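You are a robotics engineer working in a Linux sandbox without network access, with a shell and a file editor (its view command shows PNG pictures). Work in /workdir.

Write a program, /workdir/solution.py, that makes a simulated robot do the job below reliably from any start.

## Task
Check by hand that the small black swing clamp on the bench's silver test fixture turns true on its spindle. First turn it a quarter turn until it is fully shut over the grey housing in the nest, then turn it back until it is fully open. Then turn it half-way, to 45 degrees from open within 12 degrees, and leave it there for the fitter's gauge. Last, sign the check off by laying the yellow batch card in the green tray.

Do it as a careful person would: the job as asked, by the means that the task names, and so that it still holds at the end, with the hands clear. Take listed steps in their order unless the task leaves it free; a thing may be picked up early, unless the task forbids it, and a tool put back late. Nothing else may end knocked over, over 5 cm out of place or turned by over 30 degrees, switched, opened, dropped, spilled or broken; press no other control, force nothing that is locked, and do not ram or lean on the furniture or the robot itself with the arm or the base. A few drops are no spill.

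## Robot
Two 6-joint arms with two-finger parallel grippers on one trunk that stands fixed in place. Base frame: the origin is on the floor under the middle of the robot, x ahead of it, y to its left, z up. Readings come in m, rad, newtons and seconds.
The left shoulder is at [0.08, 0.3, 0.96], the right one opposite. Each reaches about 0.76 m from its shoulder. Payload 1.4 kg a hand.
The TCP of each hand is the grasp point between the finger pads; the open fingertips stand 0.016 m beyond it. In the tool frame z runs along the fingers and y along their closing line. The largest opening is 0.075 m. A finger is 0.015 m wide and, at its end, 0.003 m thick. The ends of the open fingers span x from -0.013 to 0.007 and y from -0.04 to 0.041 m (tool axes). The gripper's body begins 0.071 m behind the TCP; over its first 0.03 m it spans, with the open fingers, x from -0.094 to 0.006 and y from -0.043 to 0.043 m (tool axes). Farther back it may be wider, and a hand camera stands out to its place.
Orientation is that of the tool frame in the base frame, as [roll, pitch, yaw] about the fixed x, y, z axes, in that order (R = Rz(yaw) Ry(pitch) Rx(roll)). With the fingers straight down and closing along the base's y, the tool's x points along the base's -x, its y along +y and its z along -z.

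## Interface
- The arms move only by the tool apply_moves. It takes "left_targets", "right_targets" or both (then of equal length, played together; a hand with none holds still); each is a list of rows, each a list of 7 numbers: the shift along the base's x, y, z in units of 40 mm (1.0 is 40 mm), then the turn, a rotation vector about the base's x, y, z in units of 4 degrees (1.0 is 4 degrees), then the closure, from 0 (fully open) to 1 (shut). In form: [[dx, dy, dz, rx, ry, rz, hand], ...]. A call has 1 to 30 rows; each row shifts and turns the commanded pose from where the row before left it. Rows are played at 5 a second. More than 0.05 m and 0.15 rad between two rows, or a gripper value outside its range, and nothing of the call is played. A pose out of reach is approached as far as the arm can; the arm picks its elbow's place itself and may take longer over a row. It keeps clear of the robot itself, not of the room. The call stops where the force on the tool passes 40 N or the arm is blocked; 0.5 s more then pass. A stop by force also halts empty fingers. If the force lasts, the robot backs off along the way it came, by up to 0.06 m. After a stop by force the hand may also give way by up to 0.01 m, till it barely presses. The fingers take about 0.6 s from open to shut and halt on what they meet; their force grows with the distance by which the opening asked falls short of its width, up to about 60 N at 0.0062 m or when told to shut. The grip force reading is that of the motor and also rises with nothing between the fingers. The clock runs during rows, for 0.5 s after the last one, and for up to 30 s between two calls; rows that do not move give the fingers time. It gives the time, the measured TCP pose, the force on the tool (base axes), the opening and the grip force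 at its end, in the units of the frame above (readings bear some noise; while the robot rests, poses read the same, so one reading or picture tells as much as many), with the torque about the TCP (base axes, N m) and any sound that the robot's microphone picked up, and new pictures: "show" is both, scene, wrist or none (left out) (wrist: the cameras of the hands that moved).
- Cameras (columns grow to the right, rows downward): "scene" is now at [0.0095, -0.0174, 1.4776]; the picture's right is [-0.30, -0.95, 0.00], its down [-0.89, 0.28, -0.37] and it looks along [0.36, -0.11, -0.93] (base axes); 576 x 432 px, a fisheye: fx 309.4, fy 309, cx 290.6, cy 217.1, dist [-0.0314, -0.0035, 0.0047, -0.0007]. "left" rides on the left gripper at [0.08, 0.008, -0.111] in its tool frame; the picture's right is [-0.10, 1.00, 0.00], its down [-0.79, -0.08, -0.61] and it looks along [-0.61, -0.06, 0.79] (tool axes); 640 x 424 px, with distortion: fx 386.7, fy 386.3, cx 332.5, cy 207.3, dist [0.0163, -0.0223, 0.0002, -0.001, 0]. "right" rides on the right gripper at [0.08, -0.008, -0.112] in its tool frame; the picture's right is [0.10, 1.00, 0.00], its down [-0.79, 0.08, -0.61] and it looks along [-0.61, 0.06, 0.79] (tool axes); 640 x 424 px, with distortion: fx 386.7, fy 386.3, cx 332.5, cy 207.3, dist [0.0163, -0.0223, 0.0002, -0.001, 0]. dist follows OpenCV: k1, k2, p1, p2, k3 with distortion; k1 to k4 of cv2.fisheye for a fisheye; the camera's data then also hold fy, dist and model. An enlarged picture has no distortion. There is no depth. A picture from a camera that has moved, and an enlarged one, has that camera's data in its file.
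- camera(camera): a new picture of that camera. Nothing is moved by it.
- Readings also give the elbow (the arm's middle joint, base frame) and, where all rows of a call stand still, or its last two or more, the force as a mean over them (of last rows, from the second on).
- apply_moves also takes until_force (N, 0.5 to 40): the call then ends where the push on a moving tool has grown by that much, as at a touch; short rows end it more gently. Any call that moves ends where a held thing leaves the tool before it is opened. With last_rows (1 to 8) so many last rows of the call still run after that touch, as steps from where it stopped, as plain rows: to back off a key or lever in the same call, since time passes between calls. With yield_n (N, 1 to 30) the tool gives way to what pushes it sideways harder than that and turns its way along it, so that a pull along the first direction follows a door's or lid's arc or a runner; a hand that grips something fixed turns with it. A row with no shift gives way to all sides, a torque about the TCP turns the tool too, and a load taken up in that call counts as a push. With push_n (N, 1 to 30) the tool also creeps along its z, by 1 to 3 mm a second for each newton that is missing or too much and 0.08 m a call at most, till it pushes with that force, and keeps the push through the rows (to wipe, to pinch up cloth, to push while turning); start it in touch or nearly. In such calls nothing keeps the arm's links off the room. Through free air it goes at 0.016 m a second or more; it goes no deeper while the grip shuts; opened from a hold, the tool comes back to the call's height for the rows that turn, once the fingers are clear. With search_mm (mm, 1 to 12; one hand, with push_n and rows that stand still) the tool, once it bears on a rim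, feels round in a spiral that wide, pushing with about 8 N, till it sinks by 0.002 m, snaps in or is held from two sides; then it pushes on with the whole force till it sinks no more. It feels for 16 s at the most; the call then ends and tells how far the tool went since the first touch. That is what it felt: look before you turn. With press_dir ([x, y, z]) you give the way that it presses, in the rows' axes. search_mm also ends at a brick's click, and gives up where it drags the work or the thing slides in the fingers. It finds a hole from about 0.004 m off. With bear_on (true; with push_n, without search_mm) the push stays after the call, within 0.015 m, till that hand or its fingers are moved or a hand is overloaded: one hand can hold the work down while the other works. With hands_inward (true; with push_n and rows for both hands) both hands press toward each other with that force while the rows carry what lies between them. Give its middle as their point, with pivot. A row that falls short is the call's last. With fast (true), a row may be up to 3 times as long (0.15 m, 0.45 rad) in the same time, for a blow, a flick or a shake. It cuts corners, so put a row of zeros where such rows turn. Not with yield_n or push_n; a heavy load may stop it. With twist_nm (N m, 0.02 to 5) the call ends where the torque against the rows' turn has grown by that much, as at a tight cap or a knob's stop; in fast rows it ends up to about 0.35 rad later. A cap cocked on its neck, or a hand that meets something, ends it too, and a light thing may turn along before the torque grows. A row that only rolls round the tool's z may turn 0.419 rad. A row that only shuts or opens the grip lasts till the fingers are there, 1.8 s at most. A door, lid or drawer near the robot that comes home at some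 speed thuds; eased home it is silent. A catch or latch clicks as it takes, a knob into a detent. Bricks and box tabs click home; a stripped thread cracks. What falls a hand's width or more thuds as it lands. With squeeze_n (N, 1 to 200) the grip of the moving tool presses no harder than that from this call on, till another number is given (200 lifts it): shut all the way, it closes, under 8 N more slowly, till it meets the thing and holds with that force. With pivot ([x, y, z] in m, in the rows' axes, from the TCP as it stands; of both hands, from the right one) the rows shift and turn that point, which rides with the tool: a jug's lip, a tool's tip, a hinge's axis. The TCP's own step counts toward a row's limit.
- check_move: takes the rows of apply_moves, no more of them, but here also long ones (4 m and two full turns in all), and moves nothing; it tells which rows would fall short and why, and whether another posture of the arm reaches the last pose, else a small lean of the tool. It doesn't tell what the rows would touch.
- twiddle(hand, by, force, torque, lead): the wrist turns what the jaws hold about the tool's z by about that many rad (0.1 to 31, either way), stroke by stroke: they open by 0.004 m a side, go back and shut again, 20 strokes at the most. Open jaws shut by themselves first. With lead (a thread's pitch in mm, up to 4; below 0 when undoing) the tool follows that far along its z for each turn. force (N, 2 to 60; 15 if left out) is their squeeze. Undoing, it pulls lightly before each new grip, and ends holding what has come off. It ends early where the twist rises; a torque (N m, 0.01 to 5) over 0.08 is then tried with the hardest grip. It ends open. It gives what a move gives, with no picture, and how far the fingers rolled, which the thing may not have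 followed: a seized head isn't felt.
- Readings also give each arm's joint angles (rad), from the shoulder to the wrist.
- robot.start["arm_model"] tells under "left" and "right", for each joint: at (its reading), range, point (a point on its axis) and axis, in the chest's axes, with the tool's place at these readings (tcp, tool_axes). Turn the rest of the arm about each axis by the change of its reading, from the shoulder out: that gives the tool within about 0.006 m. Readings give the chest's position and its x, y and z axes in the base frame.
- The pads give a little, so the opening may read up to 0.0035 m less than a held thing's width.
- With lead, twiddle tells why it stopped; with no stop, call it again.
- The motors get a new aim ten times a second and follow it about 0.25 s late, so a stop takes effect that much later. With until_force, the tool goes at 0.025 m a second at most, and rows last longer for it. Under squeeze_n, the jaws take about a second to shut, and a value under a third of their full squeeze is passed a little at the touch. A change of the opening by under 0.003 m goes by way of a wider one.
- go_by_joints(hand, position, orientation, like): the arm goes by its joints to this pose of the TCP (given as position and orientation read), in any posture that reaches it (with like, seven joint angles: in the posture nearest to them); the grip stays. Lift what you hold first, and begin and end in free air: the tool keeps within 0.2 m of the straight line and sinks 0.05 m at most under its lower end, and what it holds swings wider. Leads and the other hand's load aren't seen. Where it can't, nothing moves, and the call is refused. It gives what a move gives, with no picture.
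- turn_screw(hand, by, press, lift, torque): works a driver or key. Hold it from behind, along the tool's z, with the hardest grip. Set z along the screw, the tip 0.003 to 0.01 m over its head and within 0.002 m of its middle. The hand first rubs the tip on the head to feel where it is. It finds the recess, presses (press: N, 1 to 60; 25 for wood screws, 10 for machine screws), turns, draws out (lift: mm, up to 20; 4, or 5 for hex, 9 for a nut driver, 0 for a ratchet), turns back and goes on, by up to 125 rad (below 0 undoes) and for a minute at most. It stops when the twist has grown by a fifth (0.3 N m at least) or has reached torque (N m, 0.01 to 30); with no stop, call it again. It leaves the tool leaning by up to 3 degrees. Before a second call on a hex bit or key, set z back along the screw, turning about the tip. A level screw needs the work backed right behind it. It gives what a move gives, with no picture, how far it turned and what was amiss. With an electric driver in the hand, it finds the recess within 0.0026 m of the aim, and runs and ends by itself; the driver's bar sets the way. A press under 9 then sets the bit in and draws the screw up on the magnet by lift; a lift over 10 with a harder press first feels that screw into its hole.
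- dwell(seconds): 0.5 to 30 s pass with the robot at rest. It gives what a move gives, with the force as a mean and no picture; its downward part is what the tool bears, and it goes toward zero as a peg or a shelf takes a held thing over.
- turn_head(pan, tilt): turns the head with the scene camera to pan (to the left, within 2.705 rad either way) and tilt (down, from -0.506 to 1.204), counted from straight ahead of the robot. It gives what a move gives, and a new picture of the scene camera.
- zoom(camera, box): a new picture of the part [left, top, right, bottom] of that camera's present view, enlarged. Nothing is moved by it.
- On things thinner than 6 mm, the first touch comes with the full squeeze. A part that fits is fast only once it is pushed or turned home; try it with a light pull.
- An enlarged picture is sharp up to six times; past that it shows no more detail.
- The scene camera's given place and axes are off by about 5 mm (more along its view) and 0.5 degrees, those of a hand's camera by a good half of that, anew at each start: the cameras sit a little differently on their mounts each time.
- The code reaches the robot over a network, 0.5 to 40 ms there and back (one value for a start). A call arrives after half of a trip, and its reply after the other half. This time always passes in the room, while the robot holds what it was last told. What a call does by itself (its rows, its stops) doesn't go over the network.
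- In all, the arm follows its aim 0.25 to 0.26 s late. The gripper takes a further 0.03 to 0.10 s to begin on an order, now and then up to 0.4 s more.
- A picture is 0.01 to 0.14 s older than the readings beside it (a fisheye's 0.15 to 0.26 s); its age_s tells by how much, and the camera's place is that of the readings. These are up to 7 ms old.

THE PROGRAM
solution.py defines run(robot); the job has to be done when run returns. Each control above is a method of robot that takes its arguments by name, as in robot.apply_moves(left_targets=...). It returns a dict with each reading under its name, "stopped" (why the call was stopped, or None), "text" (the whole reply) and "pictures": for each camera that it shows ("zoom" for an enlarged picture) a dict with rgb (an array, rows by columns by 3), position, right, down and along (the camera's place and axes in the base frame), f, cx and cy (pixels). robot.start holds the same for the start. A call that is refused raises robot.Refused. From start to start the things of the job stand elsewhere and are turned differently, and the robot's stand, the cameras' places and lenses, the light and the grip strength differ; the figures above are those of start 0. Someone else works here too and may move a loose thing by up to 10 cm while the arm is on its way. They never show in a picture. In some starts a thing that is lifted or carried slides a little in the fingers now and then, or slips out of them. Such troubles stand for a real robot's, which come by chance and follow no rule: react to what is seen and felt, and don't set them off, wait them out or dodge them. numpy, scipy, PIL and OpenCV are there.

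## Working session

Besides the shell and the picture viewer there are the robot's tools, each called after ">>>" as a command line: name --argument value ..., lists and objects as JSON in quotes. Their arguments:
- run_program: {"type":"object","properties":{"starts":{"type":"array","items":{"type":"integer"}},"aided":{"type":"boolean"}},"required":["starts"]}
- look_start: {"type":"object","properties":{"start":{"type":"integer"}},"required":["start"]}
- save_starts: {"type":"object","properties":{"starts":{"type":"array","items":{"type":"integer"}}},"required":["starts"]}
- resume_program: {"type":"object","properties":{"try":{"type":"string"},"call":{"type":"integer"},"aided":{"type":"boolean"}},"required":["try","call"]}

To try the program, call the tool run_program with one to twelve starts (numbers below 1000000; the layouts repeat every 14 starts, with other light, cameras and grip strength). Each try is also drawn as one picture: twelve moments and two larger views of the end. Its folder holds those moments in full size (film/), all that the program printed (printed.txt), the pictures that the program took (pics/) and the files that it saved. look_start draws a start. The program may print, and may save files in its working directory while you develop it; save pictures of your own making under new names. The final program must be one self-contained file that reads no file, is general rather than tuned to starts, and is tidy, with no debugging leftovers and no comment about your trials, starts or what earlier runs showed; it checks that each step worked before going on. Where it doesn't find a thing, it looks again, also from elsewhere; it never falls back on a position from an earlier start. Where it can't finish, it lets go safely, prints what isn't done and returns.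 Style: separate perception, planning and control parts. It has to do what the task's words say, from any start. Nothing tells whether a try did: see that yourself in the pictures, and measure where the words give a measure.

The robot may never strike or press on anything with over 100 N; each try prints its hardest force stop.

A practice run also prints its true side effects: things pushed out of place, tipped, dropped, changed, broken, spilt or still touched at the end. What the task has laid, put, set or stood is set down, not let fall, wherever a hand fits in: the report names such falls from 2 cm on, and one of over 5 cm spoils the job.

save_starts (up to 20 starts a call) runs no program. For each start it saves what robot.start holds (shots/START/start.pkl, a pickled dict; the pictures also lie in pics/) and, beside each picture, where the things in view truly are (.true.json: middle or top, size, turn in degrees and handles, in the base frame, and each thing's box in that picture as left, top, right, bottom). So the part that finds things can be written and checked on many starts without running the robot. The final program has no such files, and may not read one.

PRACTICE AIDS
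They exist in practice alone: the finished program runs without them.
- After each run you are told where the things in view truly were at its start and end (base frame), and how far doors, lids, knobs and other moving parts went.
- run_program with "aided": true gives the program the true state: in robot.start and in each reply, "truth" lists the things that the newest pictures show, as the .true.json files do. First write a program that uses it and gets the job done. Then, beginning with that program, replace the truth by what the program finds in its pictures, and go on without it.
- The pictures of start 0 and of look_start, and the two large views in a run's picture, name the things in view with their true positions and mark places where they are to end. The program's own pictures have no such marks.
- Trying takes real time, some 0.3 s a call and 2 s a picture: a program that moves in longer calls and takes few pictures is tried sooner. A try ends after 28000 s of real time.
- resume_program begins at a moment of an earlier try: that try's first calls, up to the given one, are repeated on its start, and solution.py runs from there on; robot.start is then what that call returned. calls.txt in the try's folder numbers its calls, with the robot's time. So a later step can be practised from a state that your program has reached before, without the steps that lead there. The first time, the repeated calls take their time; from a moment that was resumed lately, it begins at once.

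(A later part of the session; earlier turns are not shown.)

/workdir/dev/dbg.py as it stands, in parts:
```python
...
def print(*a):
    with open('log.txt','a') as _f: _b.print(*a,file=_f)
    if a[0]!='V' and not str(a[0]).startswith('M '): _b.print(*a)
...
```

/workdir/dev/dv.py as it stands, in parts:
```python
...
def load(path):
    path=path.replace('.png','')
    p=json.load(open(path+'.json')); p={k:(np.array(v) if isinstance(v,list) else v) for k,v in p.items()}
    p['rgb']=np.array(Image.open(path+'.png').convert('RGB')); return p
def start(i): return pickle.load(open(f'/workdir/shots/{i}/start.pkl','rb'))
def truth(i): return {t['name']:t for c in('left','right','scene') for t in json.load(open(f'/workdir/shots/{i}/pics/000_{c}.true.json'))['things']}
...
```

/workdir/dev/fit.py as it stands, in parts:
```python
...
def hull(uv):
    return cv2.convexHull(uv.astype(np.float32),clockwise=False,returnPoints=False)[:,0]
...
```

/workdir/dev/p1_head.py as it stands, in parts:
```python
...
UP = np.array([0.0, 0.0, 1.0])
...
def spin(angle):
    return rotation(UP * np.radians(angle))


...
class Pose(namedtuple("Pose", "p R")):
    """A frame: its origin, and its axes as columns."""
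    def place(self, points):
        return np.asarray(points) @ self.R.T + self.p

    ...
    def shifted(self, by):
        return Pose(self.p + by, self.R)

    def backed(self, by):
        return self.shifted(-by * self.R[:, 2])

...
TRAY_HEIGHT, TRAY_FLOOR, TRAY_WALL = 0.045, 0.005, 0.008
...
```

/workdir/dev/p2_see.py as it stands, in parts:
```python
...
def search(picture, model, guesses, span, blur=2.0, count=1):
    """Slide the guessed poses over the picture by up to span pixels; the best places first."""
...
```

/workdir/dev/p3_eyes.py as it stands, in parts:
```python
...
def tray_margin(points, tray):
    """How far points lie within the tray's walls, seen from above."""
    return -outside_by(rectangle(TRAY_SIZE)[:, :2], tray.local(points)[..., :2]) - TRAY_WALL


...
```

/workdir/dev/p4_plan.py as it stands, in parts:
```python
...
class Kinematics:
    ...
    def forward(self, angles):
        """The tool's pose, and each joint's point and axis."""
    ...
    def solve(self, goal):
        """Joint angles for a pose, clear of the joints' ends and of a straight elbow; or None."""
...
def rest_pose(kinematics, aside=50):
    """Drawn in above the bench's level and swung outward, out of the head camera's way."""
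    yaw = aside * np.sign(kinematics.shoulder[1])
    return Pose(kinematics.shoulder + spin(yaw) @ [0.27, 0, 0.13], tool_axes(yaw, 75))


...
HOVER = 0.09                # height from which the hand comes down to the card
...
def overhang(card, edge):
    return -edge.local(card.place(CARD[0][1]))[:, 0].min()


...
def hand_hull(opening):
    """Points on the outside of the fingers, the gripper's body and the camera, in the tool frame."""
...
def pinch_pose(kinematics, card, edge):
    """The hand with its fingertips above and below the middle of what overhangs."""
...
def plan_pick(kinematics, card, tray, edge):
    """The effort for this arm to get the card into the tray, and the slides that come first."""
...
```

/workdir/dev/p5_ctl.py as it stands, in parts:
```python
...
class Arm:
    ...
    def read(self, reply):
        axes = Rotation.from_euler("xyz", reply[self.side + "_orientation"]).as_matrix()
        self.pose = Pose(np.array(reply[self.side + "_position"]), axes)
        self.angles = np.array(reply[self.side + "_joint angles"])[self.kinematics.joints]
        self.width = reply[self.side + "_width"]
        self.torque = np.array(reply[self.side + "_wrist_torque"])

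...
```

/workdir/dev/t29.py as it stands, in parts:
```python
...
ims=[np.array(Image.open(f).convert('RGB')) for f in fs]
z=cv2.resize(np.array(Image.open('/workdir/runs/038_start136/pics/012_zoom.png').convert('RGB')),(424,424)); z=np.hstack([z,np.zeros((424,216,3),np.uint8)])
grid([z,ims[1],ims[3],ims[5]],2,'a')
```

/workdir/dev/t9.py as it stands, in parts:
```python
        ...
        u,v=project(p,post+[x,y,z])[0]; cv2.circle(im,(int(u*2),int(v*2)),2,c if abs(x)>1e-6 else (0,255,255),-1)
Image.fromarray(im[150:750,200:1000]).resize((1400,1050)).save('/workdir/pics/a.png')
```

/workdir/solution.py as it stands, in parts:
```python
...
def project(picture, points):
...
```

```bash
cd /workdir/dev; cat > t33.py <<'E'
from dv import *
D='/workdir/runs/041_start164/pics/'
fs=sorted(glob.glob(D+'*.png'))
sc=[f for f in fs if f.endswith('scene.png')]
print([f[-13:-10] for f in sc])
ims=[]
for f in sc[-6:]:
    im=cv2.resize(np.array(Image.open(f).convert('RGB'))[120:400,150:570],(420,280)); cv2.putText(im,f[-13:-10],(5,20),0,.7,(255,255,0),2); ims.append(im)
zs=[]
for f in fs:
    if f.endswith('zoom.png'):
        p=load(f); uv=project(p,np.array([.738,.252,1.05]))[0]; h,w=p['rgb'].shape[:2]
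        if abs(uv[0]-w/2)<.12*w and abs(uv[1]-h/2)<.15*h:
            im=cv2.resize(p['rgb'][h//4:3*h//4,w//4:3*w//4],(180,180)); cv2.putText(im,f[-12:-9],(5,20),0,.7,(255,255,0),2); zs.append(im)
print(len(zs)); zs=(zs[-7:]+[zs[0]*0]*7)[:7]
top=np.vstack([np.hstack(ims[:3]),np.hstack(ims[3:]),np.hstack(zs)])
Image.fromarray(top).save('/workdir/pics/a.png')
E
python3 t33.py; cmp ../solution.py clean_041.py && echo "solution is the tested file"
```

```text
['000', '004', '006', '008', '010', '147', '149', '178', '196', '199', '223']
8
solution is the tested file
```

View /workdir/pics/a.png

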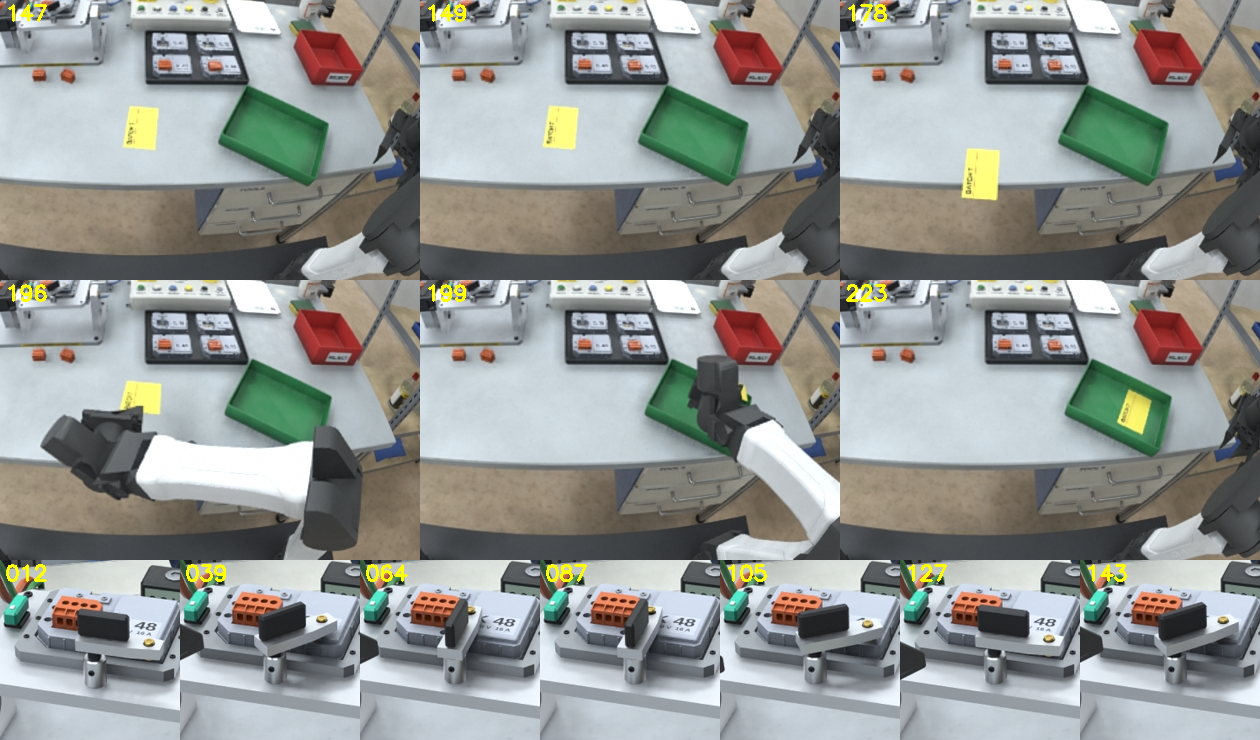

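```bash
cd /workdir/dev; cat > t34.py <<'E'
from dv import *
for i in range(14):
    s=start(i); t=truth(i); K={k:Kinematics(s,k) for k in('left','right')}
    c=t['batch card']; tr=t['green pass tray']
    edge=Pose(np.array([.32,0,.88]),np.eye(3))
    card=Pose(np.array(c['centre']),spin(c['yaw'])); tray=Pose(np.r_[tr['centre'][:2],.88],spin(tr['yaw']))
    e,sl,k=min([(*plan_pick(K[k],card,tray,edge),k) for k in K],key=lambda a:a[0])
    card=card.shifted(sum(sl)); kin=K[k]
    pose=pinch_pose(kin,card,edge); goal=pose.shifted(-edge.R[:,0]*(overhang(card,edge)-.005)+HOVER*UP)
    a0,a1=kin.solve(rest_pose(kin)),kin.solve(goal); worst=(9,); low=9
    for a in np.linspace(a0,a1,60):
        h,pts,_=kin.forward(a); hull=h.place(hand_hull(.05))
        d=np.maximum(-tray_margin(hull,tray)-TRAY_WALL,hull[:,2]-.925).min(); low=min(low,hull[:,2].min())
        if d<worst[0]: worst=(round(d,3),np.round(h.p,3))
    link=9
    for h in (goal,pose):
        _,pts,_=kin.forward(kin.solve(h))
        P=np.vstack([np.linspace(p,q,20) for p,q in zip(pts,list(pts[1:])+[h.backed(.1).p])])
        link=min(link,np.hypot(np.maximum(-tray_margin(P,tray)-TRAY_WALL,0),np.maximum(P[:,2]-.925,0)).min())
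    print(i,k,'hand-tray',*worst,'lowest %.3f'%low,'links-tray %.3f'%link)
E
python3 t34.py; cd ../runs; for f in 0*_start16/log.txt; do echo $f; grep "V tray (" $f | cut -c8-28 | uniq | awk '{printf "%s %s | ",$1,$2}'; echo; done
```

```text
0 right hand-tray 0.024 [ 0.37  -0.13   0.981] lowest 0.945 links-tray 0.202
1 left hand-tray 0.09 [0.279 0.18  0.977] lowest 0.945 links-tray 0.128
2 right hand-tray 0.023 [ 0.364 -0.175  0.98 ] lowest 0.944 links-tray 0.209
3 right hand-tray 0.021 [ 0.354 -0.19   0.978] lowest 0.944 links-tray 0.173
4 left hand-tray 0.135 [0.261 0.125 0.977] lowest 0.944 links-tray 0.165
5 left hand-tray 0.102 [0.334 0.18  0.977] lowest 0.943 links-tray 0.210
6 left hand-tray 0.115 [0.296 0.16  0.976] lowest 0.944 links-tray 0.153
7 left hand-tray 0.123 [0.261 0.129 0.977] lowest 0.944 links-tray 0.154
8 left hand-tray 0.115 [0.281 0.117 0.976] lowest 0.943 links-tray 0.147
9 left hand-tray 0.083 [0.311 0.201 0.977] lowest 0.944 links-tray 0.162
10 right hand-tray 0.029 [ 0.39  -0.198  0.985] lowest 0.945 links-tray 0.245
11 right hand-tray 0.03 [ 0.396 -0.178  0.987] lowest 0.945 links-tray 0.252
12 right hand-tray 0.025 [ 0.373 -0.104  0.983] lowest 0.945 links-tray 0.159
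13 left hand-tray 0.072 [0.288 0.228 0.98 ] lowest 0.945 links-tray 0.120
027_start16/log.txt
(0.457 -0.335 | (0.457 -0.336 | (0.456 -0.336 | (0.457 -0.336 | (0.456 -0.336 | (0.458 -0.335 | (0.458 -0.338 | 
029_start16/log.txt
(0.457 -0.336 | (0.457 -0.335 | (0.457 -0.336 | (0.464 -0.242 | (0.463 -0.241 | (0.461 -0.241 | 
033_start16/log.txt
(0.457 -0.336 | (0.457 -0.335 | (0.459 -0.334 | (0.458 -0.338 | 
036_start16/log.txt
(0.457 -0.336 | (0.456 -0.336 | (0.464 -0.361 | (0.465 -0.364 | 
```

```bash
cd /workdir/dev; cat > t35.py <<'E'
import glob,re,numpy as np
P=lambda l:np.array(list(map(float,re.search(r'\(([-\d.]+) ([-\d.]+) ([-\d.]+) ',l).groups())))
out={}
for f in sorted(glob.glob('/workdir/runs/0[2-4]*/log.txt')):
    L=open(f).read().splitlines()
    for i,l in enumerate(L):
        if l.startswith('V find [(') and L[i-1].startswith('M ') and L[i-1].split()[3].startswith('pinch'):
            out[f.split('start')[1].split('/')[0]+L[i-1].split()[2]]=round((P(l)[2]-.88)*1e3)
print(len(out),sorted(out.values()))
E
python3 t35.py
```

```text
33 [-14, -13, -13, -12, -12, -10, -8, -6, -6, -6, -5, -5, -4, -4, -4, -4, -3, -3, -1, -1, 0, 1, 1, 1, 2, 2, 2, 2, 3, 3, 7, 8, 8]
```

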